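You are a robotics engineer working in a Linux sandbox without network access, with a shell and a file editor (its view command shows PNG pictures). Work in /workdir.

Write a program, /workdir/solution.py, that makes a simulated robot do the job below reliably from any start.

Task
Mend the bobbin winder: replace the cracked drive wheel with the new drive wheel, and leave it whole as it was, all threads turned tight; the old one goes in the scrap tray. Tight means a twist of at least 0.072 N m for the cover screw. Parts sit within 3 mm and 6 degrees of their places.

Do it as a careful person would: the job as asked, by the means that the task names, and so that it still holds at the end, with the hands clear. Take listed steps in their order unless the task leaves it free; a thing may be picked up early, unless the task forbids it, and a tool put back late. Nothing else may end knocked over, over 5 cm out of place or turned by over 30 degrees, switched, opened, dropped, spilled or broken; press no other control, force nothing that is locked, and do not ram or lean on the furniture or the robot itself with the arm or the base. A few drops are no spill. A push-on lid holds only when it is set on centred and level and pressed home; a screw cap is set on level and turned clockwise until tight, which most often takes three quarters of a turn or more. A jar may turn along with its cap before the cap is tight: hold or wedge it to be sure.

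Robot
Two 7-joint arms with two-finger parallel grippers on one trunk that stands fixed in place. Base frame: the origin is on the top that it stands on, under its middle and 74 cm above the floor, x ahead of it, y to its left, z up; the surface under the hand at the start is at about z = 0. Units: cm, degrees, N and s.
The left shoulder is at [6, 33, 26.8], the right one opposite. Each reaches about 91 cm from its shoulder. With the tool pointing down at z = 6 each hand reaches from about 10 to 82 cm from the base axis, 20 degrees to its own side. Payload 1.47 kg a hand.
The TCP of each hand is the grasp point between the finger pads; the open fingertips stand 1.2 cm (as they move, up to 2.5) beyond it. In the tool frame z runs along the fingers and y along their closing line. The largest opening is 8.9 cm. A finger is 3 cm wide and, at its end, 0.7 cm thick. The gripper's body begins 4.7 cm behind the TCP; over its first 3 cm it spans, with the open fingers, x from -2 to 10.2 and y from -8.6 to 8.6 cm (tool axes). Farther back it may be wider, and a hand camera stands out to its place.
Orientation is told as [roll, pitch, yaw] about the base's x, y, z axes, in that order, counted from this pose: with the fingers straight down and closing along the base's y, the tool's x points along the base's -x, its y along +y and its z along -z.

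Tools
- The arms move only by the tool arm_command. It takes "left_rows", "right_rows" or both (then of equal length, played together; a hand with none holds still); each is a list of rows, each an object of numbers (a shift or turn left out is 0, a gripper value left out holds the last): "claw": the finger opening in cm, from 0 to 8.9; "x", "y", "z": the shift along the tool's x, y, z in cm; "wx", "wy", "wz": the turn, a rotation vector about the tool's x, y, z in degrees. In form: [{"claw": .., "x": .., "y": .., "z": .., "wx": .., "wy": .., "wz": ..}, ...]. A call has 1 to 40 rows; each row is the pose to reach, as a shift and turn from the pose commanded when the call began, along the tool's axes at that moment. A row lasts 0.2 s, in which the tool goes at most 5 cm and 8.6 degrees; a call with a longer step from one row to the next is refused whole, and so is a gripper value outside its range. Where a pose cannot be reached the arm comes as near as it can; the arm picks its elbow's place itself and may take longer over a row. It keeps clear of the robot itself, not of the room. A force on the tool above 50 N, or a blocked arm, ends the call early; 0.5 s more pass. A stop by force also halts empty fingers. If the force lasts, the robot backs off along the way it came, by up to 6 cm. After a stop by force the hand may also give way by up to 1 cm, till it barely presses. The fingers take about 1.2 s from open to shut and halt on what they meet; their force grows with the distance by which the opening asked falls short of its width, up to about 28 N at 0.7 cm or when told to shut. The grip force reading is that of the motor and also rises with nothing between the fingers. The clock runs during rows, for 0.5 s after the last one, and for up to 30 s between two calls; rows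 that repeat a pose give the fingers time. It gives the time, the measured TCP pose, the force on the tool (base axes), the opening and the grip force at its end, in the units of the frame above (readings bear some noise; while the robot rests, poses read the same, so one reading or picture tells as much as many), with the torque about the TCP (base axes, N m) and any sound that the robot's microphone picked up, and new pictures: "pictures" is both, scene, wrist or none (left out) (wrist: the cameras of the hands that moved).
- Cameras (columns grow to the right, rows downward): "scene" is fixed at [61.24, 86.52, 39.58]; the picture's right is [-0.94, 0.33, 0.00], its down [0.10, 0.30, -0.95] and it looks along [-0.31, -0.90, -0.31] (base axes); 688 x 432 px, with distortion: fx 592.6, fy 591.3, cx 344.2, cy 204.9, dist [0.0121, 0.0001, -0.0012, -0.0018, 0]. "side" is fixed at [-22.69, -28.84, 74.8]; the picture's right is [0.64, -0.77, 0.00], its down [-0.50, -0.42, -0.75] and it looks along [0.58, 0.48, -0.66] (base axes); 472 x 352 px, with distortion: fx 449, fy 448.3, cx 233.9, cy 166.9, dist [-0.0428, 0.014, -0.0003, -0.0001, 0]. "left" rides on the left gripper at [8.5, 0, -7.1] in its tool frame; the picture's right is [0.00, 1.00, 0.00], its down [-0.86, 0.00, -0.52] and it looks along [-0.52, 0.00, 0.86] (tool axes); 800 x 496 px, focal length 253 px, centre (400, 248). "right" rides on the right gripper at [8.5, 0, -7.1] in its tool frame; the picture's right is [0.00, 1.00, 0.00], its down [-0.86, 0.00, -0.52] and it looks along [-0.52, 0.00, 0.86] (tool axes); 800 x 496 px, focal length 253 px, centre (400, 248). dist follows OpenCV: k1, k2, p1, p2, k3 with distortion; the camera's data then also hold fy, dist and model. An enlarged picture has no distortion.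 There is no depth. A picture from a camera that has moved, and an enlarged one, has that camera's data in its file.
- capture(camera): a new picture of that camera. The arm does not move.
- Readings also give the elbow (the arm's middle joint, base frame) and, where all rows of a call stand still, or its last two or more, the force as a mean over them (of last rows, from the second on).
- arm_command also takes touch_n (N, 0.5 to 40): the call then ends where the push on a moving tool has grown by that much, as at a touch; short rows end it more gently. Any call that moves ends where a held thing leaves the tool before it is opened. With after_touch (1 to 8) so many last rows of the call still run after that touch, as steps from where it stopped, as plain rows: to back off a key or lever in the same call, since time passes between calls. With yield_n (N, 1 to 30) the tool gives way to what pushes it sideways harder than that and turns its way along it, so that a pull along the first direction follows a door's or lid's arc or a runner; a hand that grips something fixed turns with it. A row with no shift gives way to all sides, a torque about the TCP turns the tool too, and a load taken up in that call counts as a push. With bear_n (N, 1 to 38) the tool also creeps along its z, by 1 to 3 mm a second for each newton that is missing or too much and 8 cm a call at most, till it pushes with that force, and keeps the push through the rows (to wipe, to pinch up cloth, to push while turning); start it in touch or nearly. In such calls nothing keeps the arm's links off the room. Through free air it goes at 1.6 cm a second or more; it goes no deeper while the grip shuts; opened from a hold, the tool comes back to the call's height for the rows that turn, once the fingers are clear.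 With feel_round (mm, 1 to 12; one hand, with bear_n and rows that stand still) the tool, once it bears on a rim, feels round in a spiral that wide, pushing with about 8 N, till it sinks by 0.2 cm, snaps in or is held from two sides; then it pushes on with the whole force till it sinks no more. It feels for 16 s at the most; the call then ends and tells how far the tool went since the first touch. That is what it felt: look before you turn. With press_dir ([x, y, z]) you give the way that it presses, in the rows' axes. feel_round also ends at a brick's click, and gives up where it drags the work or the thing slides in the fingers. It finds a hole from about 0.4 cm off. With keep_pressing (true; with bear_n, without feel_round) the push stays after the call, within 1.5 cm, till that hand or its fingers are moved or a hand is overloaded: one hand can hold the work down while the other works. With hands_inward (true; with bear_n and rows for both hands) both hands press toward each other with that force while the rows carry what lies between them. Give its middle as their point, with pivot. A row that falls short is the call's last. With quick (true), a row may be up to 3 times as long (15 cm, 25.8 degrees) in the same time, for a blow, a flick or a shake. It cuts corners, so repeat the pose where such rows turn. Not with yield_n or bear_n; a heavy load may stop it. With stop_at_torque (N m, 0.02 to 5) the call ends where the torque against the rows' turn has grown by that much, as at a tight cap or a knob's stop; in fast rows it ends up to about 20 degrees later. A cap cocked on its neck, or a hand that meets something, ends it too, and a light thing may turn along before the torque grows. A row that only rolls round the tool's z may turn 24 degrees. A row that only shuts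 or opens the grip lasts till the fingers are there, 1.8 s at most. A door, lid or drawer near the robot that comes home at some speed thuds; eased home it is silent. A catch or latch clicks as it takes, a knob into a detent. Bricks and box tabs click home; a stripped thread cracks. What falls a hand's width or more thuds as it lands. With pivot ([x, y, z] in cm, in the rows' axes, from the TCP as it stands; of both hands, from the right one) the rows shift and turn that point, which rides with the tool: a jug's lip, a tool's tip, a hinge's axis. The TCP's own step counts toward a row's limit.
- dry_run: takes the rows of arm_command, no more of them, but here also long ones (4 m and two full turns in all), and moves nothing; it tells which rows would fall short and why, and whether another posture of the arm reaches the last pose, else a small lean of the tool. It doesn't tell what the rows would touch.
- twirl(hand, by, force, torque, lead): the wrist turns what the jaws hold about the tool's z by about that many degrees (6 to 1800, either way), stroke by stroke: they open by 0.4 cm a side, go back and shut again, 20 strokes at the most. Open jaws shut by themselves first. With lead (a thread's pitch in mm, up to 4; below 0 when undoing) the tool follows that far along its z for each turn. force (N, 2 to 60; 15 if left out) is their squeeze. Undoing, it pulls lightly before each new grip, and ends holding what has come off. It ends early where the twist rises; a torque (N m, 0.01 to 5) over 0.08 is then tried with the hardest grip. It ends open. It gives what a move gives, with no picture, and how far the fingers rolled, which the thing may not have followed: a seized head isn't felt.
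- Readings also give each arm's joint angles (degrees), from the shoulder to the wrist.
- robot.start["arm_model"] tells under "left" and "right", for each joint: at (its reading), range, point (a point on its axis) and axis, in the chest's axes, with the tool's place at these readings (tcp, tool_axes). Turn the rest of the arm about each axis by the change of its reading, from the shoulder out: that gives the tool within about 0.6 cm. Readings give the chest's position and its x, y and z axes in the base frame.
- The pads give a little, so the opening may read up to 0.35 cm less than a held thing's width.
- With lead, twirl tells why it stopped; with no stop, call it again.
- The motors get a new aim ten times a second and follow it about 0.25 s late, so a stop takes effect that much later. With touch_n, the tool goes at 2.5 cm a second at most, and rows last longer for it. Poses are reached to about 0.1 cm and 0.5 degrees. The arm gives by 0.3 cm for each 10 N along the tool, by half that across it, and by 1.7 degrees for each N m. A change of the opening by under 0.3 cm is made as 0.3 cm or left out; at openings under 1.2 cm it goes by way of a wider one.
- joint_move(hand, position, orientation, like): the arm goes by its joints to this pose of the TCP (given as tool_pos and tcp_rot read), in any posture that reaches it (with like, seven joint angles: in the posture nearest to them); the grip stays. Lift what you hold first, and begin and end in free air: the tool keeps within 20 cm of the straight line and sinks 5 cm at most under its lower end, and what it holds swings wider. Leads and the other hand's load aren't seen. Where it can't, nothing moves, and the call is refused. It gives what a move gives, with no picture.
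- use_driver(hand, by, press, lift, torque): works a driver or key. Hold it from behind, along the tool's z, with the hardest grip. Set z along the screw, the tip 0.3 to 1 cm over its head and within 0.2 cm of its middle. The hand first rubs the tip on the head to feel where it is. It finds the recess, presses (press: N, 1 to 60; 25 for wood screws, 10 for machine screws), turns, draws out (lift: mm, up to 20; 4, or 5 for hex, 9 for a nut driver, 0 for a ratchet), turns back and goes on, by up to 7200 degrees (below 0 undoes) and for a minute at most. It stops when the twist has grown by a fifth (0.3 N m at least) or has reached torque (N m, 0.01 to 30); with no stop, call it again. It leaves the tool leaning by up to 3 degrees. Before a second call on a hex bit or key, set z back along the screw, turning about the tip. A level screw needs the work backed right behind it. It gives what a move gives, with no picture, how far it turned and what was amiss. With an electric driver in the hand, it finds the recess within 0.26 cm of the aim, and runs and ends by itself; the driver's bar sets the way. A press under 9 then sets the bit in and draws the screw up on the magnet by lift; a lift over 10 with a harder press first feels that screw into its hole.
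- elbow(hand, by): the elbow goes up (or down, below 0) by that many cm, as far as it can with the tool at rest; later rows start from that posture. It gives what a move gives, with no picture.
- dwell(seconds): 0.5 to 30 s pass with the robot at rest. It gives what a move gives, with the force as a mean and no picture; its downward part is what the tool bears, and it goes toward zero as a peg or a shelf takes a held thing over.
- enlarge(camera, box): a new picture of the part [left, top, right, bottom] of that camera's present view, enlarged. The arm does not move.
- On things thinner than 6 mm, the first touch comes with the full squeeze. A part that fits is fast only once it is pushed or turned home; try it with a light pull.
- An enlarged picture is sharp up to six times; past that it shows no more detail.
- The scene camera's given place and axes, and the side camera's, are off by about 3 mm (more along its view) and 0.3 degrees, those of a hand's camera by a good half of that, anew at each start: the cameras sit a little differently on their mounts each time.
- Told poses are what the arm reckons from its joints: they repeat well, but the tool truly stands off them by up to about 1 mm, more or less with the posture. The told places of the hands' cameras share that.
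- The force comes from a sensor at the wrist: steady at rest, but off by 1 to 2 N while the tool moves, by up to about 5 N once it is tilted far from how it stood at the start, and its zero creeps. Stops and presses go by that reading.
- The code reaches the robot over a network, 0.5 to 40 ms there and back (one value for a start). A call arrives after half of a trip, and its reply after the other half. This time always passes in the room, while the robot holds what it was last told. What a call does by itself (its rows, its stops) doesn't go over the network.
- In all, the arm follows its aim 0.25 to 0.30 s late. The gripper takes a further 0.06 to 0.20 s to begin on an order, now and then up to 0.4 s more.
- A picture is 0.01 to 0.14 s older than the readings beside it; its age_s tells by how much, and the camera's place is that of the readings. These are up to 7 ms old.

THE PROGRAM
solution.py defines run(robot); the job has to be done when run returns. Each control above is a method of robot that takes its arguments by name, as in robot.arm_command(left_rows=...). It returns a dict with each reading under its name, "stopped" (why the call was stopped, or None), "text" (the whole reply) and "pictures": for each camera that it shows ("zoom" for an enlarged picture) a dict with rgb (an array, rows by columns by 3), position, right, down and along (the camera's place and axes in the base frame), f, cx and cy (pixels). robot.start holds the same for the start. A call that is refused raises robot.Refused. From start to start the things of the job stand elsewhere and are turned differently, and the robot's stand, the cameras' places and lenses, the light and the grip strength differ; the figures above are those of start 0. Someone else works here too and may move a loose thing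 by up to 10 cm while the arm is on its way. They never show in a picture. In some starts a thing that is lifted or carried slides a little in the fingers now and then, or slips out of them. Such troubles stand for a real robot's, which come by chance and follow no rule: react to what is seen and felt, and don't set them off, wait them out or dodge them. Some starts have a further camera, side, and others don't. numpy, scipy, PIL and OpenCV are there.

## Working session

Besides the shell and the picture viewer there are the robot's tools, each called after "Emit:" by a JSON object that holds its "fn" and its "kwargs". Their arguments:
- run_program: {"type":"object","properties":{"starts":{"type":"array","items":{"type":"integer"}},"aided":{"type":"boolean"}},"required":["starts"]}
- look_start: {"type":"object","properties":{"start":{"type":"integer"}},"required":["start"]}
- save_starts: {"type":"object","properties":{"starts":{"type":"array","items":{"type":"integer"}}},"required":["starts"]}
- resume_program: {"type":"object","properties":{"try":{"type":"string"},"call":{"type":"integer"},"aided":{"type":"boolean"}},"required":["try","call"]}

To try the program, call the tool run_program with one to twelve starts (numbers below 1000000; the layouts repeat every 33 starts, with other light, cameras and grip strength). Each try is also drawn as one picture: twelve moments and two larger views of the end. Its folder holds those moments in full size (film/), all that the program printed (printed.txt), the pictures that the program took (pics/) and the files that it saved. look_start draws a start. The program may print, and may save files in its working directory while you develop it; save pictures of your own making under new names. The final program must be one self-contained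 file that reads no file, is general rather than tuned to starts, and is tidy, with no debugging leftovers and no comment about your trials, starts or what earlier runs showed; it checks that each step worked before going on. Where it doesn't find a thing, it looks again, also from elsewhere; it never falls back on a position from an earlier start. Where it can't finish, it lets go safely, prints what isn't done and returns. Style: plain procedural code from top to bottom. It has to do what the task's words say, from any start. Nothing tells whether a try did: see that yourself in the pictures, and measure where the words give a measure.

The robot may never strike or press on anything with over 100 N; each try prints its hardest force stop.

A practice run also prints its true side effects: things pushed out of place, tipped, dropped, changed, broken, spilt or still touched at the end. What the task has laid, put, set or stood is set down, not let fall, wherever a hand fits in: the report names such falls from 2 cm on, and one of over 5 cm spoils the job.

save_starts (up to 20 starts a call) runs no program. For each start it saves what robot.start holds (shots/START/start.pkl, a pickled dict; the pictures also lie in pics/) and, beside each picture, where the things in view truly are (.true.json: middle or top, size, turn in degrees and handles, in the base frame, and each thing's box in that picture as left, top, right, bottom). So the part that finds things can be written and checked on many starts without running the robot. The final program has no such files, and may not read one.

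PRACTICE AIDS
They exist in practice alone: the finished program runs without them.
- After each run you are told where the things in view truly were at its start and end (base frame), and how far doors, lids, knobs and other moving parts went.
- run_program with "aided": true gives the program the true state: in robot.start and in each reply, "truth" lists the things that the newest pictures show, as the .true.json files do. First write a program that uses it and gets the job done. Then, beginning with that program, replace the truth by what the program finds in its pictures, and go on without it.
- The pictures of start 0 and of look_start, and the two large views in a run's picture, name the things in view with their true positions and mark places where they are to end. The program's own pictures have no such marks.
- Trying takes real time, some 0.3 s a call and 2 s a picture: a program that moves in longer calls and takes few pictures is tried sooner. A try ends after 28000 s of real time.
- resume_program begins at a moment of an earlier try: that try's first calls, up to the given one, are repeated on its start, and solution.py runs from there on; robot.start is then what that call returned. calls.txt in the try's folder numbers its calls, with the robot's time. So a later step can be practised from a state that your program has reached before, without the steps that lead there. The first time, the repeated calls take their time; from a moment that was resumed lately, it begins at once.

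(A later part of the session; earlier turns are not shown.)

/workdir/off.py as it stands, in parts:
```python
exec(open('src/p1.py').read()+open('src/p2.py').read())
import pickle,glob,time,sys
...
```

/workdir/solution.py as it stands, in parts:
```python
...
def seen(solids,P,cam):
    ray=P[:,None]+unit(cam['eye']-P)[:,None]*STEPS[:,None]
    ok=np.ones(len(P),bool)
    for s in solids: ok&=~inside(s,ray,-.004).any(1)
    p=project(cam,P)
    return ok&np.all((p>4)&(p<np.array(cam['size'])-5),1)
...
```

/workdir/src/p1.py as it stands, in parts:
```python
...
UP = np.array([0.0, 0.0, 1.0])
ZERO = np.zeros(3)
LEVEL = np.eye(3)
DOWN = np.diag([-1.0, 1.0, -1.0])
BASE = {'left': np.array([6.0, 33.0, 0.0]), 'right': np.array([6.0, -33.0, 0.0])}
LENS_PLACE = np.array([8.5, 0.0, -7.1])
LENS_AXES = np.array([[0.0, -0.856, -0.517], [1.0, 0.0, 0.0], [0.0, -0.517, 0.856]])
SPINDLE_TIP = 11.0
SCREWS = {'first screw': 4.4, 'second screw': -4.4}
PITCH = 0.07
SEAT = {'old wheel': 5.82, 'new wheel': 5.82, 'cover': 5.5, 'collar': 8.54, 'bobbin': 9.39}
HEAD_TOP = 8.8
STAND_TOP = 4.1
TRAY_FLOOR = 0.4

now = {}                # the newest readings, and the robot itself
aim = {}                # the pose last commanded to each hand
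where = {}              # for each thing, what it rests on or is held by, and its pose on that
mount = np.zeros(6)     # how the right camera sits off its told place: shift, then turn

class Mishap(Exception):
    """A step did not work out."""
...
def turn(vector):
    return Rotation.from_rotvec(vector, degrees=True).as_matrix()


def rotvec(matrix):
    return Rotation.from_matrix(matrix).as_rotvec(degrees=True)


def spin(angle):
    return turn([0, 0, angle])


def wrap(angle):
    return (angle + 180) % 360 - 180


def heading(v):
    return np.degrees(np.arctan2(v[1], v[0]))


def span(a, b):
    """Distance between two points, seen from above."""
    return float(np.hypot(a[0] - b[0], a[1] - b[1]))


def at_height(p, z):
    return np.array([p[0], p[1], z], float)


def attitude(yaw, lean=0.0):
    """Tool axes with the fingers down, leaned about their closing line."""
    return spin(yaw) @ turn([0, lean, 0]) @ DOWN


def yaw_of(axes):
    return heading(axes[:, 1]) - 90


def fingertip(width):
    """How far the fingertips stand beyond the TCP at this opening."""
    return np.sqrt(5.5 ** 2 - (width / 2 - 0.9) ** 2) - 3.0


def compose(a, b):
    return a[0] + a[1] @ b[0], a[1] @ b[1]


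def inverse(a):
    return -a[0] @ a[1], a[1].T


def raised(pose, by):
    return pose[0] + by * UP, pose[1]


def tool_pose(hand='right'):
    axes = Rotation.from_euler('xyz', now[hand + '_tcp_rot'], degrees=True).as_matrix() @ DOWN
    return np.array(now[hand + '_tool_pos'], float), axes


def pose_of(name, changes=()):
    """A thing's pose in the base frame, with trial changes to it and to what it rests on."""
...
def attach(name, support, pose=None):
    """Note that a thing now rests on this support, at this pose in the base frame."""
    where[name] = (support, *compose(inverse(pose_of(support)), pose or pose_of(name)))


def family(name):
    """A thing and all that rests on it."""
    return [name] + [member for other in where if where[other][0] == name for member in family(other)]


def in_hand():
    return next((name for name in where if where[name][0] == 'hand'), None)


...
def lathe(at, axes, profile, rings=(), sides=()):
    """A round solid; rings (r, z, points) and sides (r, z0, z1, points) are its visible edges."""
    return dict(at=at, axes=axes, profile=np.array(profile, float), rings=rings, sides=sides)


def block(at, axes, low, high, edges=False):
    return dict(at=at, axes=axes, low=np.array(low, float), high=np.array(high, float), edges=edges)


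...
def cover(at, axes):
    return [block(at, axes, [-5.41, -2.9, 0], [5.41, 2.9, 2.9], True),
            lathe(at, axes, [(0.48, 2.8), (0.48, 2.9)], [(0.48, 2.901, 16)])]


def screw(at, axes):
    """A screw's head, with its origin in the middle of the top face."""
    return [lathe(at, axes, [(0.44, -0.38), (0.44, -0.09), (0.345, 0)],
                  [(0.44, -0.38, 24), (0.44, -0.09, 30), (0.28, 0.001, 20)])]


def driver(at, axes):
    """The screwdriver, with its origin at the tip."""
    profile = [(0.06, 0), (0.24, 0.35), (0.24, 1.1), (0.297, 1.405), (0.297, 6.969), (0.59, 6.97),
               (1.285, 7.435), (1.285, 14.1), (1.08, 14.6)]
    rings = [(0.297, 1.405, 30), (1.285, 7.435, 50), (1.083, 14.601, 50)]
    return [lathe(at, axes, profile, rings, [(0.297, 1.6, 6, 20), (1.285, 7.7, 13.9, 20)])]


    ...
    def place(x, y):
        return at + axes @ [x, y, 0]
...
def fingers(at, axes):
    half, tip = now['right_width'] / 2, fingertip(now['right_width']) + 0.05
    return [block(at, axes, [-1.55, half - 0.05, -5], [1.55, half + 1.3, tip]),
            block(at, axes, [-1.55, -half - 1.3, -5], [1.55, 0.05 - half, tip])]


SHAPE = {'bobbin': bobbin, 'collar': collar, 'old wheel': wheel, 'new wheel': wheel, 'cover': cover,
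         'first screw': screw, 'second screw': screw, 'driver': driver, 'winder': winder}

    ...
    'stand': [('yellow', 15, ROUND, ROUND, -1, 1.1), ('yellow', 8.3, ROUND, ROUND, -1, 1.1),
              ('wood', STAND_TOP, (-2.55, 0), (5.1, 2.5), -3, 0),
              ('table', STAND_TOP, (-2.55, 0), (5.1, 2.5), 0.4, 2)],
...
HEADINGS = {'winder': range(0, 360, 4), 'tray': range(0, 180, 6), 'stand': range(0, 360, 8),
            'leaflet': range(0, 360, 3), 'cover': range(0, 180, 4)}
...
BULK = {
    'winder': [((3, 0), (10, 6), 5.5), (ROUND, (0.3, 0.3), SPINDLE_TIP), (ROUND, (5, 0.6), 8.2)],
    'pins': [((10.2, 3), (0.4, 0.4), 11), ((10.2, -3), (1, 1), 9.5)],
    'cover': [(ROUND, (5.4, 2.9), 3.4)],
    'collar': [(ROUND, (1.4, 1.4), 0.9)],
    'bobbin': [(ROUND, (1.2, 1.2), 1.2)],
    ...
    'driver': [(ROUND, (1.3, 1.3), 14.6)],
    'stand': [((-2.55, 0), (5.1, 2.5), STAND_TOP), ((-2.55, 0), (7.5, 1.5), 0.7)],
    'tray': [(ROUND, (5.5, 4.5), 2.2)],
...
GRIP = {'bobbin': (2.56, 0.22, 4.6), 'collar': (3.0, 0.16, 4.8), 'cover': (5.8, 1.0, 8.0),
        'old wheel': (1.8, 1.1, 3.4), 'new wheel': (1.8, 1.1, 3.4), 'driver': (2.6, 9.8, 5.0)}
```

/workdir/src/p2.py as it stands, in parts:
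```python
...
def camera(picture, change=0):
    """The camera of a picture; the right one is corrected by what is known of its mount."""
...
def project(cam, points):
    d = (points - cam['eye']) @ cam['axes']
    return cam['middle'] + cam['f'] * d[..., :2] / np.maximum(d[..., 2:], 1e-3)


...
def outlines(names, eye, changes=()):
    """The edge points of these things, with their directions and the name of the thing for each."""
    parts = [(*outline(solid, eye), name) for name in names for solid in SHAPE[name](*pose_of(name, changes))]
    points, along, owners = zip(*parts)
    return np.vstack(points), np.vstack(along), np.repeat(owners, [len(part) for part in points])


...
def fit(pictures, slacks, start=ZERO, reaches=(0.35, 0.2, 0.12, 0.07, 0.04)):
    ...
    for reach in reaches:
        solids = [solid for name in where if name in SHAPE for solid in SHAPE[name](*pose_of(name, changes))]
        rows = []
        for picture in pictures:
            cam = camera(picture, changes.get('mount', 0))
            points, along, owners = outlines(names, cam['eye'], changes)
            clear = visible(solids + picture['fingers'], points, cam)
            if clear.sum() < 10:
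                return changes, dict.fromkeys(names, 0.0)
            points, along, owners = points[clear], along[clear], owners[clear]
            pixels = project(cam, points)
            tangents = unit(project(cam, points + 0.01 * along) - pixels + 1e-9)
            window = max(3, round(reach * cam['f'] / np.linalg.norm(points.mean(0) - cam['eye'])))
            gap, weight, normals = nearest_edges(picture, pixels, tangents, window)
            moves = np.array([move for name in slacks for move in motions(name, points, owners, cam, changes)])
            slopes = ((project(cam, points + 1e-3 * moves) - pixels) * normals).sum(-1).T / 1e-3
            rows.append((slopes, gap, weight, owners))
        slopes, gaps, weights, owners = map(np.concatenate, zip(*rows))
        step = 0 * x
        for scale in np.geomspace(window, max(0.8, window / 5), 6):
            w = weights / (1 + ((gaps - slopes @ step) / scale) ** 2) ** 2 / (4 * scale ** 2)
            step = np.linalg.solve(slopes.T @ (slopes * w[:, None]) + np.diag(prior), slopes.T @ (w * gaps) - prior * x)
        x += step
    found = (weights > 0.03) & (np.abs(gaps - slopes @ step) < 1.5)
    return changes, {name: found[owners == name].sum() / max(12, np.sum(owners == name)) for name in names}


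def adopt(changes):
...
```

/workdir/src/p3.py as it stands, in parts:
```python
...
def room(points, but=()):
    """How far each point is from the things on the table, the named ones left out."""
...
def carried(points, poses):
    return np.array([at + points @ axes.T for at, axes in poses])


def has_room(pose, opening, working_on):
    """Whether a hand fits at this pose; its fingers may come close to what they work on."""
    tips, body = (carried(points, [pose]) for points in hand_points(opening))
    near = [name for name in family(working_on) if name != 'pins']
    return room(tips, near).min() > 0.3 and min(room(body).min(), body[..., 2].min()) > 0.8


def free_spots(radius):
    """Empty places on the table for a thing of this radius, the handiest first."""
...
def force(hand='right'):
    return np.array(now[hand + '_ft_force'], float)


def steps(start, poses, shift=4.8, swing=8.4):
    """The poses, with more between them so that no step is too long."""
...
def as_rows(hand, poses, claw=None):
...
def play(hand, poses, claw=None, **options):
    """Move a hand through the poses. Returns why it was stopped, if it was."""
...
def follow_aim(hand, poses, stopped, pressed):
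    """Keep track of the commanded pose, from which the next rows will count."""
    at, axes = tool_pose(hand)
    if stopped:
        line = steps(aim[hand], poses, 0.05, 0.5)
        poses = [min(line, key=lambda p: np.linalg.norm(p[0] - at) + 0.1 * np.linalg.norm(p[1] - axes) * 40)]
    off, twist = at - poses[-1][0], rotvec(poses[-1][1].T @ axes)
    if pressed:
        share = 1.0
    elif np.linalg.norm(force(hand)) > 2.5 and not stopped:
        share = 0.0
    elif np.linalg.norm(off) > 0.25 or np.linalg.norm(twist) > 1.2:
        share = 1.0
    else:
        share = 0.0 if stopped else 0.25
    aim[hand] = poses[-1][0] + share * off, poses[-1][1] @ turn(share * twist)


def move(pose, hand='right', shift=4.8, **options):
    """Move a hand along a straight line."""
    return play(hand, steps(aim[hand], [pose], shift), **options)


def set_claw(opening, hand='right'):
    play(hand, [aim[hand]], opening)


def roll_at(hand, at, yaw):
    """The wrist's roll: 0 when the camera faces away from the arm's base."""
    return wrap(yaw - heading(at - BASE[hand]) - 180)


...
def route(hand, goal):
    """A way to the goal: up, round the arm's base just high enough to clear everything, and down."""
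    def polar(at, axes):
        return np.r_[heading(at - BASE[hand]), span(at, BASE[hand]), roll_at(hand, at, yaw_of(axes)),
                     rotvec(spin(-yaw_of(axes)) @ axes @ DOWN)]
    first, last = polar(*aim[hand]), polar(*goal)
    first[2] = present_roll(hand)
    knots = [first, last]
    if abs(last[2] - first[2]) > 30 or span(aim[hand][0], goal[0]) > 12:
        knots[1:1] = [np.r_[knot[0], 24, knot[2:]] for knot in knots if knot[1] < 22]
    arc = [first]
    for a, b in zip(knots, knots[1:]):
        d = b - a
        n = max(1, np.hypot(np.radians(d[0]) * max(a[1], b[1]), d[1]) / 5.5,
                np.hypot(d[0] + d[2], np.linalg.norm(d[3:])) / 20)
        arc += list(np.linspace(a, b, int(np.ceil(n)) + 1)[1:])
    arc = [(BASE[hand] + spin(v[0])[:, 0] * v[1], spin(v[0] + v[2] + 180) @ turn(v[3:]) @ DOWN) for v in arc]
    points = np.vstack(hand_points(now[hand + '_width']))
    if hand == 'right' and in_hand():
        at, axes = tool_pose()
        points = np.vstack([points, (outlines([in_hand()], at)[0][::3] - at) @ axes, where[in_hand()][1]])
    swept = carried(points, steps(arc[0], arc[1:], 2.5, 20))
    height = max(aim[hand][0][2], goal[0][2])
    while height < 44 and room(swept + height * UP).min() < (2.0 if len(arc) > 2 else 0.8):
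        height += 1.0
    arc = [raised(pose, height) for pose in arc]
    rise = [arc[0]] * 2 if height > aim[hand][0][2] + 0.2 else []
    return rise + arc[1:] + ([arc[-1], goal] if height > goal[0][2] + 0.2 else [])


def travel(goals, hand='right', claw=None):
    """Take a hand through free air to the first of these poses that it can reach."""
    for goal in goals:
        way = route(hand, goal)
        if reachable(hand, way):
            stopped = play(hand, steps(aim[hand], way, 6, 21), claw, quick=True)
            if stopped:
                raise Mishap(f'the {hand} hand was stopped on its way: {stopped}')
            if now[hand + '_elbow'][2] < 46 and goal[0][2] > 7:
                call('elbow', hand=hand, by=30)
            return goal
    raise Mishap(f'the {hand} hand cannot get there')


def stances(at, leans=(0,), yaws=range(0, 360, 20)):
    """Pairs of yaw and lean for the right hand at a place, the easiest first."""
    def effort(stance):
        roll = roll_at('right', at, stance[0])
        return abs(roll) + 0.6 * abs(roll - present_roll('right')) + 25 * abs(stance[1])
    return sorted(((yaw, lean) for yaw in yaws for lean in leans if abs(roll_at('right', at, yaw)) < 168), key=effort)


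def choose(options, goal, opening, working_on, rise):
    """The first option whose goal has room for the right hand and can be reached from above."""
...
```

View /workdir/v/a.png

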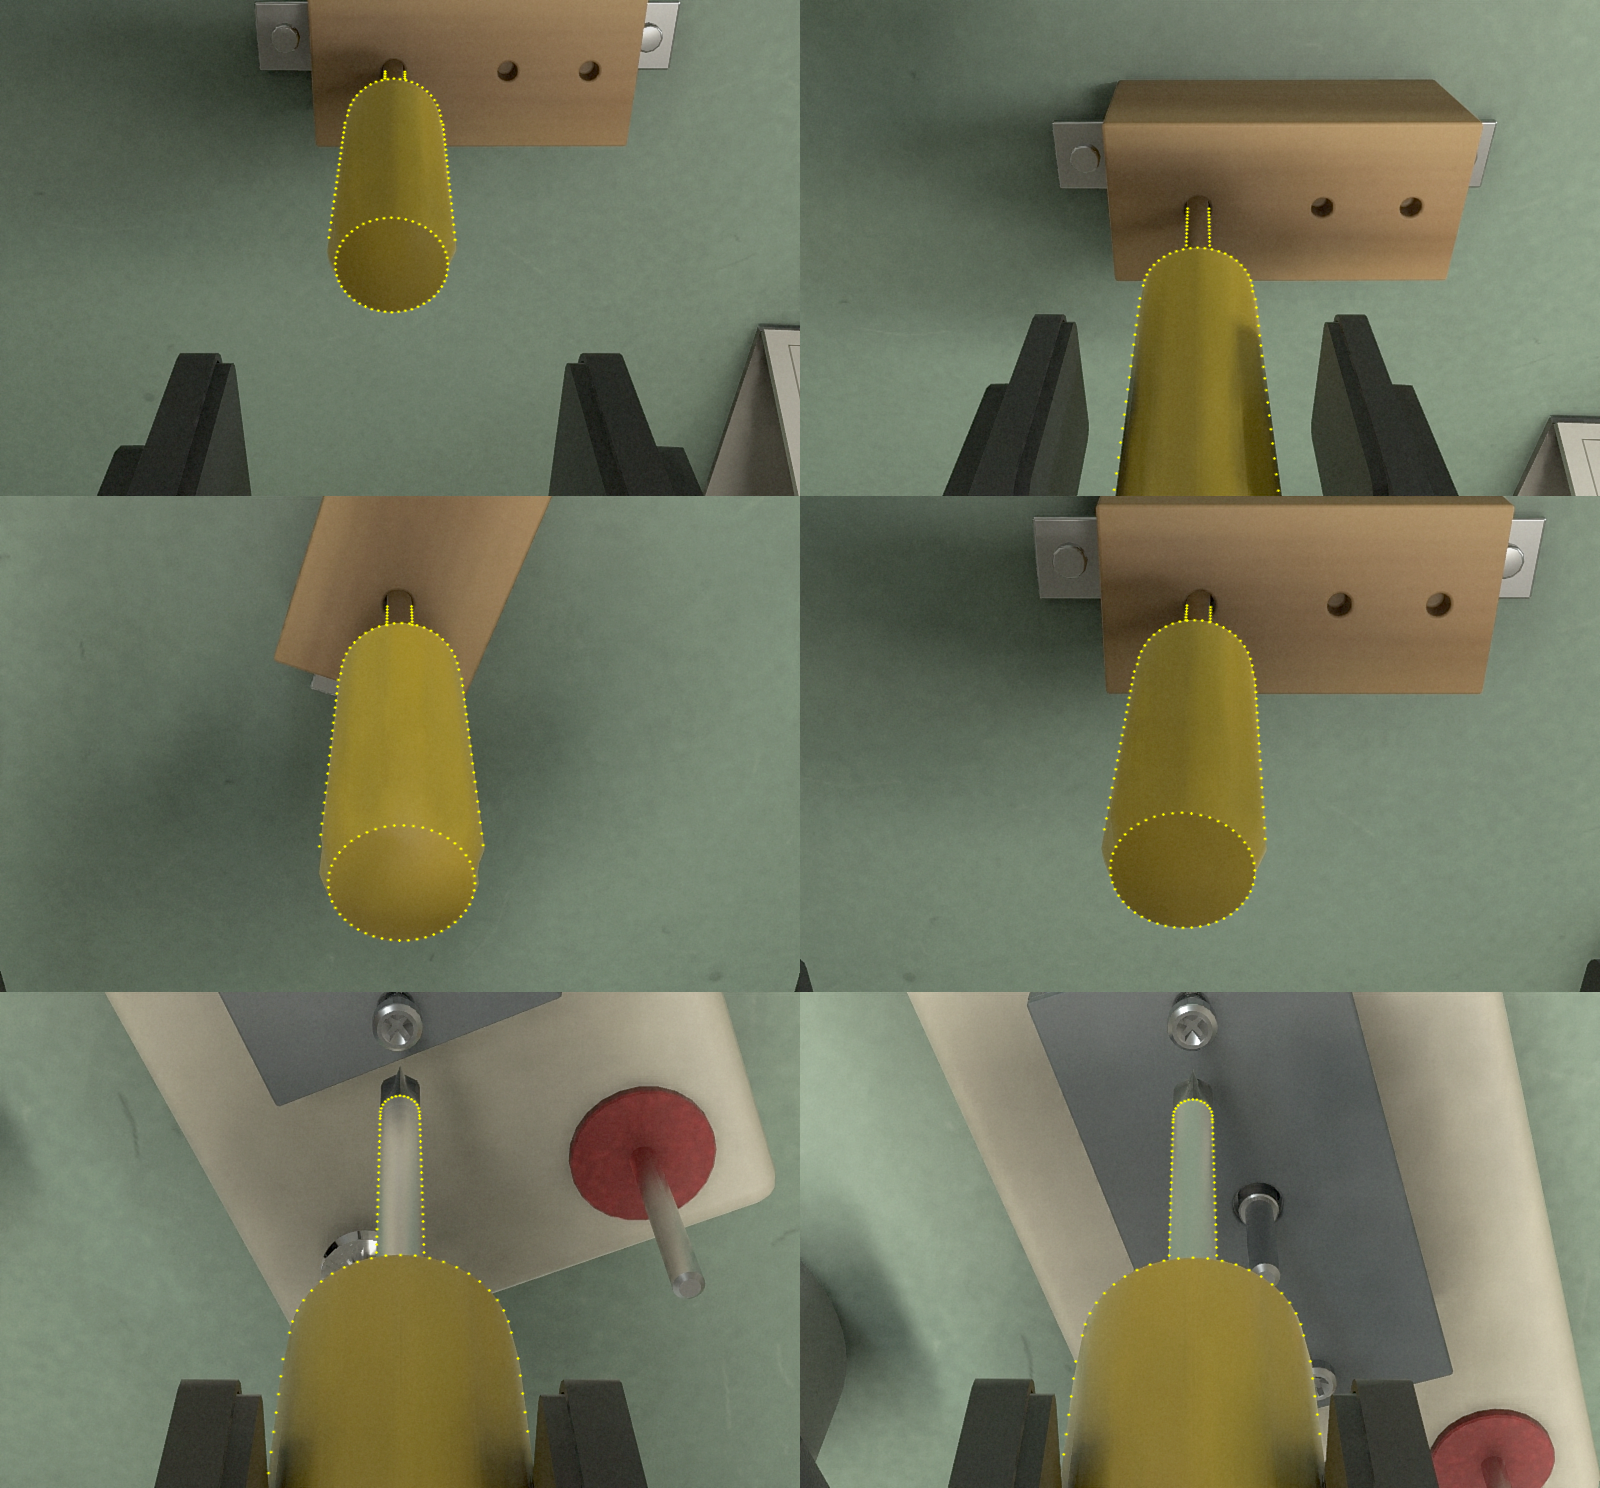

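```bash
cd /workdir && python3 - <<'E'
s=open('src/p1.py').read()
s=s.replace('''    profile = [(0.06, 0), (0.24, 0.35), (0.24, 1.1), (0.297, 1.405), (0.297, 6.969), (0.59, 6.97),
               (1.285, 7.435), (1.285, 14.1), (1.08, 14.6)]
    rings = [(0.297, 1.405, 30), (1.285, 7.435, 50), (1.083, 14.601, 50)]
    return [lathe(at, axes, profile, rings, [(0.297, 1.6, 6, 20), (1.285, 7.7, 13.9, 20)])]
''','''    profile = [(0.06, 0), (0.24, 0.35), (0.24, 1.1), (0.3, 1.413), (0.3, 6.969), (0.59, 6.97),
               (1.257, 7.471), (1.257, 14.1), (1.1, 14.45)]
    rings = [(0.3, 1.413, 30), (1.257, 7.471, 50), (1.103, 14.451, 50)]
    return [lathe(at, axes, profile, rings, [(0.3, 1.6, 6, 20), (1.292, 7.9, 13.7, 14)])]


def stand(at, axes):
    """The screwdriver's stand, with its origin on the table under the screwdriver's hole."""
    holes = [lathe(at + x * axes[:, 0], axes, [(r, 3.9), (r, STAND_TOP)], [(r, STAND_TOP + 0.001, 24)])
             for x, r in ((0, 0.376), (-3.5, 0.312), (-6, 0.312))]
    return [block(at, axes, [-7.49, -2.48, 0], [2.5, 2.48, STAND_TOP], True), *holes]
''')
s=s.replace("STAND_TOP = 4.1","STAND_TOP = 3.98").replace("'driver': driver, 'winder': winder}","'driver': driver, 'stand': stand, 'winder': winder}")
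s=s.replace("(-2.55, 0), (5.1, 2.5)","(-2.5, 0), (5, 2.5)").replace("(-2.55, 0), (7.5","(-2.5, 0), (7.5")
s=s.replace("'collar': 8.54, 'bobbin': 9.39}","'collar': 8.54, 'bobbin': 9.39, 'driver': 0.5}")
s=s.replace('''TRAY_FLOOR = 0.4
''','''TRAY_FLOOR = 0.4
TIGHT = 0.15                        # the twist to reach: twice what counts as tight
GOOD_MATCH, FAIR_MATCH = 0.65, 0.45   # shares of a thing's edges that a picture has to show
LOOKOUTS = [(0, 32), (50, 32), (-35, 32), (25, 48), (75, 36, -40), (10, 24)]
PROBES = [(0, 0), (0.12, 0), (-0.12, 0), (0, 0.12), (0, -0.12), (0.24, 0), (-0.24, 0)]
''')
s=s.replace('''mount = np.zeros(6) ''','''seen = {}               # for each thing, the share of its edges that its last picture showed
views = []              # the first wide pictures of the table
mount = np.zeros(6) ''')
open('src/p1.py','w').write(s)
s=open('src/p3.py').read()
i=s.index("    swept = carried(points"); j=s.index("def travel(")
s=s[:i]+'''    ends = aim[hand][0][2], goal[0][2]
    for lowest in np.arange(min(ends), max(*ends, 44) + 1):
        way = [raised(pose, z) for pose, z in zip(arc, np.linspace(*np.maximum(ends, lowest), len(arc)))]
        if room(carried(points, steps(way[0], way, 2.5, 20))).min() > (2.0 if len(way) > 2 else 0.8):
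            break
    return [way[0]] * 2 * (lowest > ends[0]) + way[1:] + [way[-1], goal] * (lowest > ends[1])


'''+s[j:]
s=s.replace("[way[0]] * 2 * (lowest > ends[0]) + way[1:] + [way[-1], goal] * (lowest > ends[1])","([way[0]] * 2 if lowest > ends[0] else []) + way[1:] + ([way[-1], goal] if lowest > ends[1] else [])")
s=s.replace("0.1 * np.linalg.norm(p[1] - axes) * 40","4 * np.linalg.norm(p[1] - axes)")
open('src/p3.py','w').write(s)
E
cat > src/p4.py <<'E'
# ---------------------------------------------------------------- looking

def wide_view(hand='right'):
    call('capture', camera=hand)
    return dict(now['pictures'][hand], hand=hand, fingers=fingers(*tool_pose()))


def close_up(names, margin=0.8):
    """An enlarged picture of these things, from the right hand's camera."""
    eye, axes = compose(tool_pose(), (LENS_PLACE, LENS_AXES))
    points = outlines(names, eye)[0]
    points = np.vstack([points + margin * side * axis for axis in axes.T[:2] for side in (-1, 1)])
    size = np.array([800, 496])
    pixels = np.clip(project(dict(eye=eye, axes=axes, f=253.0, middle=size / 2), points), 0, size)
    low, high = pixels.min(0), pixels.max(0)
    half = size / 2 * max(1 / 5, *(high - low) / size)
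    middle = np.clip((low + high) / 2, half, size - half)
    call('enlarge', camera='right', box=np.round(np.r_[middle - half, middle + half]).astype(int).tolist())
    return dict(now['pictures']['zoom'], hand='right', fingers=fingers(*tool_pose()))


def slacks_of(name):
    """How far a thing, and each part on it, may be off the pose that is noted for it."""
    slacks = {name: (0.4, 0.4, 0.02, 0, 0, 3 * (name in HEADINGS))}
    for part in family(name)[1:]:
        if part in SHAPE:
            lean = 2 * (part == 'driver')
            slacks[part] = (0.04, 0.04, 0.2 if part in SCREWS else 0.03, lean, lean, 0.5 * (part == 'cover'))
    return slacks


def best_fit(picture, slacks, starts=(ZERO,)):
    """Fit from one first shift after another, until the edges match well."""
    best = 0.0, None, None
    for start in starts:
        changes, shares = fit([picture], slacks, np.array(start, float))
        if shares['all'] >= best[0]:
            best = shares['all'], changes, shares
        if best[0] > GOOD_MATCH:
            break
    return best


def measure(name, **looser):
    """Measure a thing and the parts on it, if it is about where it is thought to be."""
    slacks = dict(slacks_of(name), **looser)
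    share, changes, shares = best_fit(close_up(slacks), slacks,
                                      [ZERO, (0.5, 0, 0), (-0.5, 0, 0), (0, 0.5, 0), (0, -0.5, 0)])
    if share > FAIR_MATCH:
        adopt(changes)
        seen.update(shares)
    return share > FAIR_MATCH


def spot(name, pictures, middle, reach):
    """Find a thing by its colours, near the middle."""
    score, pose = max((search([picture], name, middle, reach) for picture in pictures), key=lambda hit: hit[0])
    if score > 0.2:
        attach(name, 'table', pose)
    return score > 0.2


def locate(name):
    """Measure a thing from where the hand is, or else look around for it."""
    if name in SHAPE and measure(name):
        return True
    return spot(name, [wide_view()], pose_of(name)[0], 16) and (name not in SHAPE or measure(name))


def lookout(azimuth, out, roll=0.0, height=40.0, hand='right'):
    return BASE[hand] + spin(azimuth)[:, 0] * out + height * UP, attitude(azimuth + 180 + roll, 12)


def hunt(name):
    """Look for a thing from high up: first around its last place, then all over the table."""
    at = pose_of(name)[0]
    azimuth, out = heading(at - BASE['right']), np.clip(span(at, BASE['right']), 26, 60)
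    nearby = [(azimuth, out, roll, 28) for roll in (0, -80, 80)]
    for view in nearby + LOOKOUTS:
        if reachable('right', route('right', lookout(*view))):
            travel([lookout(*view)])
            if spot(name, [wide_view()], at, 25 if view in nearby else 60):
                return
    raise Mishap(f'the {name} is nowhere to be seen')


def approach(target, goal, options, opening, rise, back=0.0):
    """Choose how to get at the target, go over it and measure it. Returns the chosen option."""
    for _ in range(5):
        option = choose(options(), goal, opening, target, rise)
        before, (at, axes) = pose_of(target)[0], raised(goal(*option), rise)
        arm = at + back * spin(yaw_of(axes))[:, 0] - before
        travel(((before + spin(angle) @ arm, spin(angle) @ axes) for angle in (0, 45, -45, 90, -90, 135, -135)),
               claw=None if in_hand() else opening)
        if not locate(target):
            hunt(target)
        elif span(before, pose_of(target)[0]) < 1.2 and has_room(goal(*option), opening, target):
            return option
    raise Mishap(f'cannot get a good look at the {target}')


def check_hold():
    """Measure how the held thing sits in the fingers."""
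    name = in_hand()
    picture = close_up([name])
    firm = best_fit(picture, {name: (0.2, 0.15, 0.03, 0.7, 1.5, 1.5 * (name == 'cover'))})
    loose = best_fit(picture, {name: (0.6, 0.15, 0.6, 0.7, 6, 1.5 * (name == 'cover'))},
                     [ZERO, (0, 0, 0.5), (0.5, 0, 0), (-0.5, 0, 0), (0, 0, 1.0)])
    share, changes, _ = loose if loose[0] > firm[0] + 0.08 else firm
    if share < FAIR_MATCH:
        raise Mishap(f'cannot see how the {name} sits in the fingers')
    adopt(changes)


def survey():
    """Find everything on the table, and move the left hand out of the way."""
    for hand in BASE:
        aim[hand] = tool_pose(hand)
        move(raised(aim[hand], max(0, 34 - aim[hand][0][2])), hand)
    travel((lookout(azimuth, 32, hand='left') for azimuth in (-22, 0, 20)), 'left')
    views.append(wide_view('left'))
    wanted = ['winder', 'tray', 'stand', 'new wheel']
    for view in LOOKOUTS:
        if wanted and reachable('right', route('right', lookout(*view))):
            travel([lookout(*view)])
            views.append(wide_view())
            wanted = [name for name in wanted if not spot(name, views, (28, -10), 50)]
    if wanted:
        raise Mishap('cannot see the ' + ' or the '.join(wanted))
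    first = [dict(now['robot'].start['pictures'][hand], hand=hand) for hand in BASE]
    score, pose = search(views + first, 'leaflet', (30, -10), 50)
    if score > 0.15:
        attach('leaflet', 'table', pose)
    where['driver'] = 'stand', SEAT['driver'] * UP, LEVEL
    where['pins'] = 'winder', ZERO, LEVEL
    for name in ('old wheel', 'cover', 'collar', 'bobbin'):
        where[name] = 'winder', SEAT[name] * UP, LEVEL
    for name, x in SCREWS.items():
        where[name] = 'winder', np.array([x, 0, HEAD_TOP]), LEVEL
    rest_left()


def rest_left():
    def crowding(pose):
        return sum(max(0, 33 - span(pose[0], pose_of(name)[0])) for name in ('winder', 'tray', 'new wheel'))
    travel(sorted((lookout(azimuth, 34, 0, 42, 'left') for azimuth in range(0, 61, 12)), key=crowding), 'left', 0)


def calibrate():
    """Learn how the right camera sits on its mount, by looking at the winder from three sides."""
    def goal(yaw, lean):
        return at_height(pose_of('winder')[0], 18), attitude(yaw, lean)
    middle, _ = approach('winder', goal, lambda: stances(pose_of('winder')[0]), 8.8, 0)
    slacks = slacks_of('winder')
    pictures = [close_up(slacks)]
    for side in (1, -1):
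        travel(goal(middle + side * angle, 0) for angle in (115, 90, 60, 30, 0))
        pictures.append(close_up(slacks))
    changes, shares = fit(pictures, dict(slacks, mount=(0.2,) * 6))
    if shares['all'] < FAIR_MATCH:
        raise Mishap('the winder does not look the same from all sides')
    adopt(changes)


# ---------------------------------------------------------------- taking and putting

def upright(axes):
    """The lean of these axes, without their yaw."""
    return axes @ spin(-heading(axes[:, 0]))


def yaws_on(name, *angles):
    """Yaws of the hand at these angles to a thing's length, either way round."""
    return [heading(pose_of(name)[1][:, 0]) + half + angle for half in (0, 180) for angle in angles]


def square_to(name, yaw):
    return min(yaws_on(name, 0), key=lambda other: abs(wrap(other - yaw)))


def grasp_pose(name, yaw, lean=0.0):
    at, axes = pose_of(name)
    width, height, _ = GRIP[name]
    tool = upright(axes) @ attitude(square_to(name, yaw) if name == 'cover' else yaw, lean)
    point = np.array([-0.7 * np.sign(lean), 0, fingertip(width)])
    return at + axes[:, 2] * (height + 0.8 * abs(np.sin(np.radians(lean)))) - tool @ point, tool


def carry_pose(at, yaw, lean=0.0):
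    """The tool's pose that brings the foot of the held thing to this place."""
    foot = at + 2.2 * abs(np.sin(np.radians(lean))) * UP, spin(yaw) @ turn([0, lean, 0])
    return compose(foot, inverse(where[in_hand()][1:]))


def grip(name, pose):
    """Come down round a thing from above and take hold of it."""
    width, height, _ = GRIP[name]
    over = BULK[name][0][2] - height + 0.6
    travel([raised(pose, over + 2.5)])
    if move(raised(pose, over)) or move(pose, shift=0.5, touch_n=5):
        raise Mishap(f'the fingers met something on the way to the {name}')
    set_claw(0)
    if abs(now['right_width'] - width) > 0.4:
        raise Mishap(f'the fingers did not close on the {name}')
    at, axes = pose_of(name)
    attach(name, 'hand', (at, upright(axes) @ spin(yaw_of(tool_pose()[1]))))


def let_go(name, support, pose):
    attach(name, support, pose)
    set_claw(GRIP[name][2])
    move(raised(aim['right'], BULK[name][0][2] - GRIP[name][1] + 1.2 + 2 * (support == 'winder')))


def take(name):
    """Pick a thing up, from the winder, from the stand or from the table."""
    support = where[name][0]
    target = support if support in ('winder', 'stand') else name

    def options():
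        at = pose_of(name)[0]
        if name in ('cover', 'driver'):
            return stances(at, (0,), yaws_on(name, 0) if name == 'cover' else yaws_on(name, 0, 90))
        if support == 'winder':
            return stances(at, (0,), yaws_on(support, 0, -25, 25)) if 'wheel' in name else stances(at)
        return stances(at, (0, -12, 12, -22, 22, -32))

    def goal(yaw, lean):
        return grasp_pose(name, yaw, lean)
    yaw, lean = approach(target, goal, options, GRIP[name][2], 6.5 if name in ('bobbin', 'collar') else 8.0)
    pose = pose_of(name)
    grip(name, goal(yaw, lean))
    clear = {'winder': SPINDLE_TIP, 'stand': STAND_TOP}.get(support, 1.0) + 1.2
    if move(raised(aim['right'], clear - pose[0][2]), shift=0.5, touch_n=9):
        move(goal(yaw, lean))
        let_go(name, support, pose)
        raise Mishap(f'the {name} does not come free')
    if name == 'cover':
        for part, x in SCREWS.items():
            where[part] = 'cover', np.array([x, 0, HEAD_TOP - SEAT['cover']]), LEVEL
    if lean:
        park(name)
        take(name)


def set_down(name, pose, support, floor):
    travel([raised(pose, 2.2)])
    move(raised(pose, -0.5), shift=0.25, touch_n=3)
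    at, axes = pose_of(name)
    let_go(name, support, (at_height(at, floor), spin(heading(axes[:, 0]))))


def park(name):
    """Set the held thing down on a free part of the table."""
    options = [(at, *stance) for at in free_spots(6.0 if name == 'cover' else 2.2) for stance in stances(at)[:5]]
    option = choose(options, carry_pose, GRIP[name][2], name, 5.0)
    set_down(name, carry_pose(*option), 'table', 0.0)


def scrap(name):
    """Lay the held thing in the middle of the scrap tray."""
    def goal(yaw, lean):
        return carry_pose(at_height(pose_of('tray')[0], TRAY_FLOOR), yaw, lean)
    option = approach('tray', goal, lambda: stances(pose_of('tray')[0], (0, -12, 12, -22, 22)), GRIP[name][2], 14.0)
    set_down(name, goal(*option), 'tray', TRAY_FLOOR)


def feel_in(seat, entry):
    """Lower the held thing past the height where it could catch, trying beside it if it does."""
    for dx, dy in PROBES:
        pose = seat[0] + spin(yaw_of(seat[1])) @ [dx, dy, 0], seat[1]
        move(raised(pose, entry + 0.45))
        if not move(raised(pose, entry - 0.6), shift=0.15, touch_n=3):
            return pose
    raise Mishap(f'the {in_hand()} does not go into its place')


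def seat(name):
    """Put the held part onto the spindle, or the screwdriver into its stand."""
    support, top = ('stand', STAND_TOP) if name == 'driver' else ('winder', SPINDLE_TIP)

    def options():
        angles = {'cover': (0,), 'new wheel': (0, -25, 25)}.get(name, range(0, 180, 20))
        return stances(pose_of(support)[0], (0,), yaws_on(support, *angles))

    def goal(yaw, _):
        return carry_pose(at_height(pose_of(support)[0], SEAT[name]), square_to(support, yaw) if name == 'cover' else yaw)
    entry = top - SEAT[name]
    option = approach(support, goal, options, GRIP[name][2], entry + 4, {'cover': 9, 'new wheel': 2.5}.get(name, 0))
    travel([raised(goal(*option), entry + 2.5)])
    check_hold()
    move(raised(goal(*option), entry + 1))
    pose = feel_in(goal(*option), entry - 2.65 * (name == 'cover'))
    move(raised(pose, -0.3), shift=0.3, touch_n=6)
    at, axes = pose_of(name)
    if at[2] - SEAT[name] > (1.0 if name in ('collar', 'driver') else 0.35):
        raise Mishap(f'the {name} does not go down to its seat')
    let_go(name, support, (at_height(pose_of(support)[0], at[2] if name == 'collar' else SEAT[name]),
                           pose_of(support)[1] if name == 'cover' else spin(heading(axes[:, 0]))))
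    if name == 'cover':
        for part, x in SCREWS.items():
            where[part] = 'winder', np.array([x, 0, HEAD_TOP + 0.45]), LEVEL


# ---------------------------------------------------------------- the collar

def way_to_hold(angle, yaw):
    """Poses of the leaning left hand, from beside the winder till its shut fingers are on the cover."""
    at, axes = pose_of('winder')
    tool = attitude(yaw, -45)
    hold = at + axes @ spin(angle) @ [4.3, 0, 8.4] - tool @ [1.5, 0, fingertip(0)]
    return [(hold + spin(yaw) @ [-back, 0, up], tool) for back, up in ((8, 5), (4, 3.5), (0, 1.5), (0, 0))]


def plan_pull():
    """A way for the left hand to hold the winder down that leaves the right hand room to pull."""
    at, axes = pose_of('winder')
    holds = [(angle, veer, heading(axes[:, 0]) + angle + veer + 180)
             for angle in (28, -28, 152, -152) for veer in (0, -20, 20, -40, 40, -55, 55)]

    def effort(hold):
        _, veer, yaw = hold
        return (abs(abs(roll_at('left', at, yaw)) - 135) + 0.5 * abs(roll_at('right', at, yaw + 180)) + 1.2 * abs(veer))
    for angle, _, yaw in sorted(holds, key=effort):
        way = way_to_hold(angle, yaw)
        if all(has_room(pose, 0, 'winder') for pose in way) and reachable('left', route('left', way[0]) + way[1:]):
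            pulls = [(yaw + 180 + more, 0) for more in (0, -20, 20)]
            for pull in pulls:
                pose = grasp_pose('collar', *pull)
                if has_room(pose, 4.8, 'winder') and reachable('right', route('right', raised(pose, 10)) + [pose]):
                    return way, pulls
    raise Mishap('the left hand cannot get at the winder to hold it down')


def pull_collar():
    """Pull the collar off the spindle while the left hand holds the winder down."""
    def goal(yaw, lean):
        return grasp_pose('collar', yaw, lean)
    azimuth = heading(pose_of('winder')[0] - BASE['right'])
    travel(lookout(azimuth - aside, 36, 0, 28) for aside in (60, 45, 30))
    way, pulls = plan_pull()
    travel(way[:1], 'left')
    try:
        if play('left', steps(aim['left'], way[1:3])):
            raise Mishap('the left hand was stopped on its way to the winder')
        move(raised(way[3], -0.6), 'left', 0.3, touch_n=4)
        play('left', [aim['left']] * 10, bear_n=30, keep_pressing=True, press_dir=(-UP @ way[3][1]).tolist())
        if np.linalg.norm(tool_pose('left')[0] - way[3][0]) > 0.8 or force('left')[2] < 20:
            raise Mishap('the left hand does not bear on the cover')
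        grip('collar', goal(*approach('winder', goal, lambda: pulls, GRIP['collar'][2], 10.0)))
        move(raised(aim['right'], 3.8), shift=0.25)
        if pose_of('collar')[0][2] < SPINDLE_TIP:
            raise Mishap('the collar does not come off')
        move(raised(aim['right'], 3))
    finally:
        play('left', steps(aim['left'], way[2::-1]))
    rest_left()


def press_collar():
    """Press the collar home with the fingertips."""
    def goal(yaw, lean):
        return at_height(pose_of('winder')[0], pose_of('collar')[0][2] + 0.89 + fingertip(1.2)), attitude(yaw, lean)
    option = approach('winder', goal, lambda: stances(pose_of('winder')[0]), 1.3, 6.0)
    move(raised(goal(*option), 0.4))
    play('right', [aim['right']] * 14, bear_n=38)
    move(raised(goal(*option), 6.0), claw=4.8)
    where['collar'] = 'winder', SEAT['collar'] * UP, LEVEL
    if not measure('winder', collar=(0.01, 0.01, 0.4, 0, 0, 0)) or where['collar'][1][2] > SEAT['collar'] + 0.15:
        raise Mishap('the collar is not home')


# ---------------------------------------------------------------- the screws

def tip_height():
    return pose_of('driver')[0][2]


def twist():
    return now['right_wrist_torque'][2]


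def turning(at, z, first, last, step):
    """Poses that turn the screwdriver about its own axis."""
    n = int(np.ceil(abs(last - first) / step))
    return [carry_pose(at_height(at, z), yaw) for yaw in np.linspace(first, last, n + 1)[1:]]


def set_on(name):
    """Bring the screwdriver's tip over a screw. Returns the yaws between which it can be turned."""
    def goal(yaw, _):
        return carry_pose(pose_of(name)[0], yaw)

    def options():
        at = pose_of(name)[0]
        return sorted(stances(at), key=lambda stance: abs(roll_at('right', at, stance[0])))
    yaw, _ = approach('winder', goal, options, GRIP['driver'][2], 3.5)
    call('elbow', hand='right', by=30)
    check_hold()
    at = pose_of(name)[0]
    travel([raised(goal(yaw, 0), 1.2)])
    low, high = (next((angle for angle in (150, 135, 105, 75, 45, 15)
                       if reachable('right', turning(at, at[2], yaw, yaw + side * angle, 15))), 0) for side in (-1, 1))
    sweep = min(270, (low + high) // 90 * 90)
    if not sweep:
        raise Mishap(f'the wrist cannot turn at the {name}')
    middle = yaw + np.clip(0, sweep / 2 - low, high - sweep / 2)
    return yaw, middle - sweep / 2, middle + sweep / 2


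def stroke(at, z, yaw, first, last, step, **options):
    """Lift the tip, turn back to the first yaw, press the tip into the screw and turn it to the last."""
    def tip(height, angle):
        return [carry_pose(at_height(at, height), angle)]
    if play('right', tip(z + 0.8, yaw) * 2 + turning(at, z + 0.8, yaw, first, 23), quick=True):
        raise Mishap('the screwdriver caught on something')
    return play('right', tip(z + 0.2, first) + tip(z - 0.33, first) + turning(at, z - 0.33, first, last, step),
                quick=True, **options)


def undo(name):
    """Turn a screw out until it rises no more."""
    yaw, low, high = set_on(name)
    at = pose_of(name)[0]
    heights = [at[2] - 0.38]
    for count in range(1, int(9.5 * 360 / (high - low))):
        stroke(at, heights[-1] + PITCH / 2, yaw, low, high, 23)
        heights.append(tip_height())
        yaw, turns = high, count * (high - low) / 360
        if turns > 2.9 and heights[-1] - min(heights[1:]) < 0.06 and at[2] < HEAD_TOP + 0.2:
            break
        if turns > 7.4 and heights[-1] - heights[-3] < 0.06:
            break
    move(raised(aim['right'], 4.0))
    where[name] = 'winder', at_height(where[name][1], heights[-1] + 0.38), LEVEL
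    if not measure('winder') or where[name][1][2] < HEAD_TOP + 0.3:
        raise Mishap(f'the {name} has not come out')


def tighten(name):
    """Turn a screw in, and then on in small steps until it is tight."""
    yaw, low, high = set_on(name)
    at, rest = pose_of(name)[0], twist()
    z = at[2] - 0.38
    for count in range(1, int(12 * 360 / (high - low))):
        near = count * (high - low) > 5.3 * 360 or at[2] < HEAD_TOP + 0.25
        stopped = stroke(at, z - PITCH / 2, yaw, high, low, 10 if near else 23, stop_at_torque=0.08)
        yaw = yaw_of(aim['right'][1] @ where['driver'][2] @ DOWN)
        yaw = (low + high) / 2 + wrap(yaw - (low + high) / 2)
        z = z if stopped else tip_height()
        for _ in range(12 if stopped or twist() - rest > 0.05 else 0):
            if twist() - rest > TIGHT or yaw < low - 10:
                break
            yaw -= 4
            play('right', [carry_pose(at_height(at, z - 0.4), yaw)])
        if twist() - rest > TIGHT:
            break
    tight = twist() - rest > TIGHT
    move(raised(aim['right'], 4.0))
    where[name] = 'winder', at_height(where[name][1], z + 0.38), LEVEL
    if not (measure('winder') and where[name][1][2] < HEAD_TOP + 0.2 and tight):
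        raise Mishap(f'the {name} has not gone tight')


# ---------------------------------------------------------------- the job

def get(name):
    """Have this thing in the hand."""
    if in_hand() != name:
        pull_collar() if name == 'collar' and where[name][0] == 'winder' else take(name)


def recover():
    """After a mishap: get the right hand clear, and take a fresh hold of what it has."""
    name = in_hand()
    if not name:
        set_claw(min(8.8, now['right_width'] + 3))
    move(raised(aim['right'], 5.0))
    if name and name != 'driver':
        park(name)


def attempt(thing, action, part=None):
    """Take a thing and do something with it; after a mishap, try again."""
    for tries_left in range(5, -1, -1):
        try:
            if thing:
                get(thing)
            return action(*filter(None, [part or thing]))
        except Mishap as mishap:
            if not tries_left:
                raise
            print(f'Trying again: {mishap}.')
            try:
                recover()
            except Mishap as another:
                print(f'Also, {another}.')


STEPS = [
    ('find the things', None, survey),
    ('measure the winder', None, calibrate),
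    ('take the bobbin off', 'bobbin', park),
    ('pull the collar off', 'collar', park),
    ('undo the first screw', 'driver', undo, 'first screw'),
    ('undo the second screw', 'driver', undo, 'second screw'),
    ('stand the screwdriver aside', 'driver', seat),
    ('take the cover off', 'cover', park),
    ('lay the cracked wheel in the scrap tray', 'old wheel', scrap),
    ('fit the new wheel', 'new wheel', seat),
    ('put the cover on', 'cover', seat),
    ('tighten the first screw', 'driver', tighten, 'first screw'),
    ('tighten the second screw', 'driver', tighten, 'second screw'),
    ('put the screwdriver back', 'driver', seat),
    ('put the collar on', 'collar', seat),
    ('press the collar home', None, press_collar),
    ('put the bobbin on', 'bobbin', seat),
]


def run(robot):
    now.update(robot.start, robot=robot)
    for k, (_, *step) in enumerate(STEPS):
        try:
            attempt(*step)
        except Mishap as mishap:
            print(f'Stopped: {mishap}. Not done:', '; '.join(later[0] for later in STEPS[k:]) + '.')
            return
    move(raised(aim['right'], 8.0))
    print('The bobbin winder is mended.')
E
python3 - <<'E'
s=open('/workdir/src/p2.py').read()
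s=s.replace("return changes, dict.fromkeys(names, 0.0)","return changes, dict.fromkeys(names + ['all'], 0.0)")
s=s.replace("""    return changes, {name: found[owners == name].sum() / max(12, np.sum(owners == name)) for name in names}
""","""    shares = {name: found[owners == name].sum() / max(12, np.sum(owners == name)) for name in names}
    return changes, dict(shares, all=found.sum() / max(40, len(found)))
""")
open('/workdir/src/p2.py','w').write(s)
E
cat > dev.py <<'E'


# ================================================================ development layer
import pickle as _pk, time as _time, traceback as _tb
np.set_printoptions(precision=2, suppress=True, linewidth=220)
_log = open('log.txt', 'w'); _n = [0]; _calls = [0]
def L(*a):
    print('%6.1f #%d' % (now.get('time_s', 0), _calls[0]), *a, file=_log); _log.flush()
def _truth(names=None):
    return [(t['name'][-9:], t.get('centre'), t['yaw'], t.get('tilt')) for t in now.get('truth') or [] if 'centre' in t and (not names or any(n in t['name'] for n in names))]
_call = call
def call(control, **a):
    _call(control, **a); _calls[0] += 1
    if control == 'arm_command':
        h = 'left' if 'left_rows' in a else 'right'
        extra = [l for l in now['text'].split('\n') if not l.startswith(('left', 'right', 'chest', 'time', 'stopped', 'taken'))]
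        L('   ', h[0], len(a[h + '_rows']), {k: v for k, v in a.items() if 'rows' not in k and k != 'press_dir'} or '', now[h + '_tool_pos'], now[h + '_tcp_rot'], 'F', now[h + '_ft_force'], 'T', now[h + '_wrist_torque'][2], 'w', now[h + '_width'], 'el', round(now[h + '_elbow'][2]), 'J7', round(now[h + '_joint angles'][6]),
          ('held', pose_of(in_hand())[0]) if in_hand() else '', (now['stopped'] or '')[:150], extra or '')
    elif control == 'elbow': L('    elbow', now[a['hand'] + '_elbow'])
_follow = follow_aim
def follow_aim(hand, poses, stopped, pressed):
    at, axes = tool_pose(hand); _follow(hand, poses, stopped, pressed)
    if not stopped and (np.linalg.norm(at - poses[-1][0]) > .15 and np.linalg.norm(force(hand)) < 2.5): L('        OFF', at - poses[-1][0], rotvec(poses[-1][1].T @ axes))
_reach = reachable
def reachable(hand, poses):
    try: t = now['robot'].dry_run(**{hand + '_rows': as_rows(hand, poses)})['text']
    except now['robot'].Refused as e: t = 'REFUSED ' + str(e)
    _calls[0] += 1
    if 'every row is in reach' not in t: L('      unreachable', hand, len(poses), poses[-1][0], round(yaw_of(poses[-1][1])), ' '.join(t.split())[:260])
    return 'every row is in reach' in t
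def _store(p, tag):
    if 'id' not in p:
        _n[0] += 1; p['id'] = '%03d_%s' % (_n[0], tag.replace(' ', '_'))
        q = {k: v for k, v in p.items() if k not in ('tone', 'colours', 'rgb')}
        q.update(png=cv2.imencode('.png', p['rgb'])[1], where=dict(where), mount=mount.copy(), state={k: v for k, v in now.items() if k.startswith(('right', 'left'))}, truth=now.get('truth'))
        _pk.dump(q, open(p['id'] + '.pkl', 'wb'))
    return p['id']
_fit = fit
def fit(pictures, slacks, *a, **k):
    ids = [_store(p, list(slacks)[0]) for p in pictures]
    c, s = _fit(pictures, slacks, *a, **k)
    L('  fit', ids[-1], *(a or ''), {n: round(float(v), 2) for n, v in s.items()}, *[(n, v[:6 if np.abs(v[3:]).max() > .01 else 3]) for n, v in c.items() if np.abs(v).max() > .02])
    _pk.dump((slacks, c), open(ids[-1] + '.fit%d' % (slacks[list(slacks)[0]][2] > .5), 'wb'))
    return c, s
_search = search
def search(pictures, name, *a, **k):
    ids = [_store(p, 'wide') for p in pictures]; s, pose = _search(pictures, name, *a, **k)
    L('  search', name, ids[-1], round(s, 2), pose[0], round(heading(pose[1][:, 0]))); return s, pose
_measure = measure
def measure(name, **k):
    ok = _measure(name, **k)
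    L('  measured', name, ok, pose_of(name)[0], round(heading(pose_of(name)[1][:, 0]), 1), [round(float(where[s][1][2]), 2) for s in SCREWS], _truth(['cover', 'collar', 'bobbin', 'wheel'] if name == 'winder' else [name.split()[-1]])); return ok
_attempt = attempt
_marks = []
def attempt(*step):
    L('STEP', step[0], step[1].__name__, step[2:]); _marks.append(round(now['time_s']))
    if STOP_AT and len(_marks) > STOP_AT: raise Mishap('(dev stop)')
    _pk.dump(dict(where=dict(where), mount=mount.copy(), aim=dict(aim), step=len(_marks) - 1), open('step%02d.state' % (len(_marks) - 1), 'wb'))
    return _attempt(*step)
_recover = recover
def recover():
    L('MISHAP', _tb.format_exc().splitlines()[-1])
    now['robot'].capture(camera='scene'); _calls[0] += 1
    now['truth'] = now['robot'].capture(camera='right').get('truth'); _calls[0] += 1
    L('   truth', _truth()); print('  t', now['time_s'], 'step', len(_marks) - 1); _recover()
_run = run
def run(robot):
    t0 = _time.process_time()
    try: _run(robot)
    except Exception: L(_tb.format_exc()); print(_tb.format_exc()[-500:])
    L('END', _marks); print('t', now['time_s'], 'cpu', round(_time.process_time() - t0))
STOP_AT = 0
E
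cat > build.sh <<'E'
#!/bin/bash
# ./build.sh [dev [extra python]]
cd /workdir; cat src/p1.py src/p2.py src/p3.py src/p4.py > solution.py
if [ -n "$1" ]; then cat dev.py >> solution.py; echo "$2" >> solution.py; fi
python3 -m py_compile solution.py && wc -l solution.py
E
./build.sh dev "STOP_AT=4"; python3 -m pyflakes solution.py 2>/dev/null | head
```

```text
1290 solution.py
```

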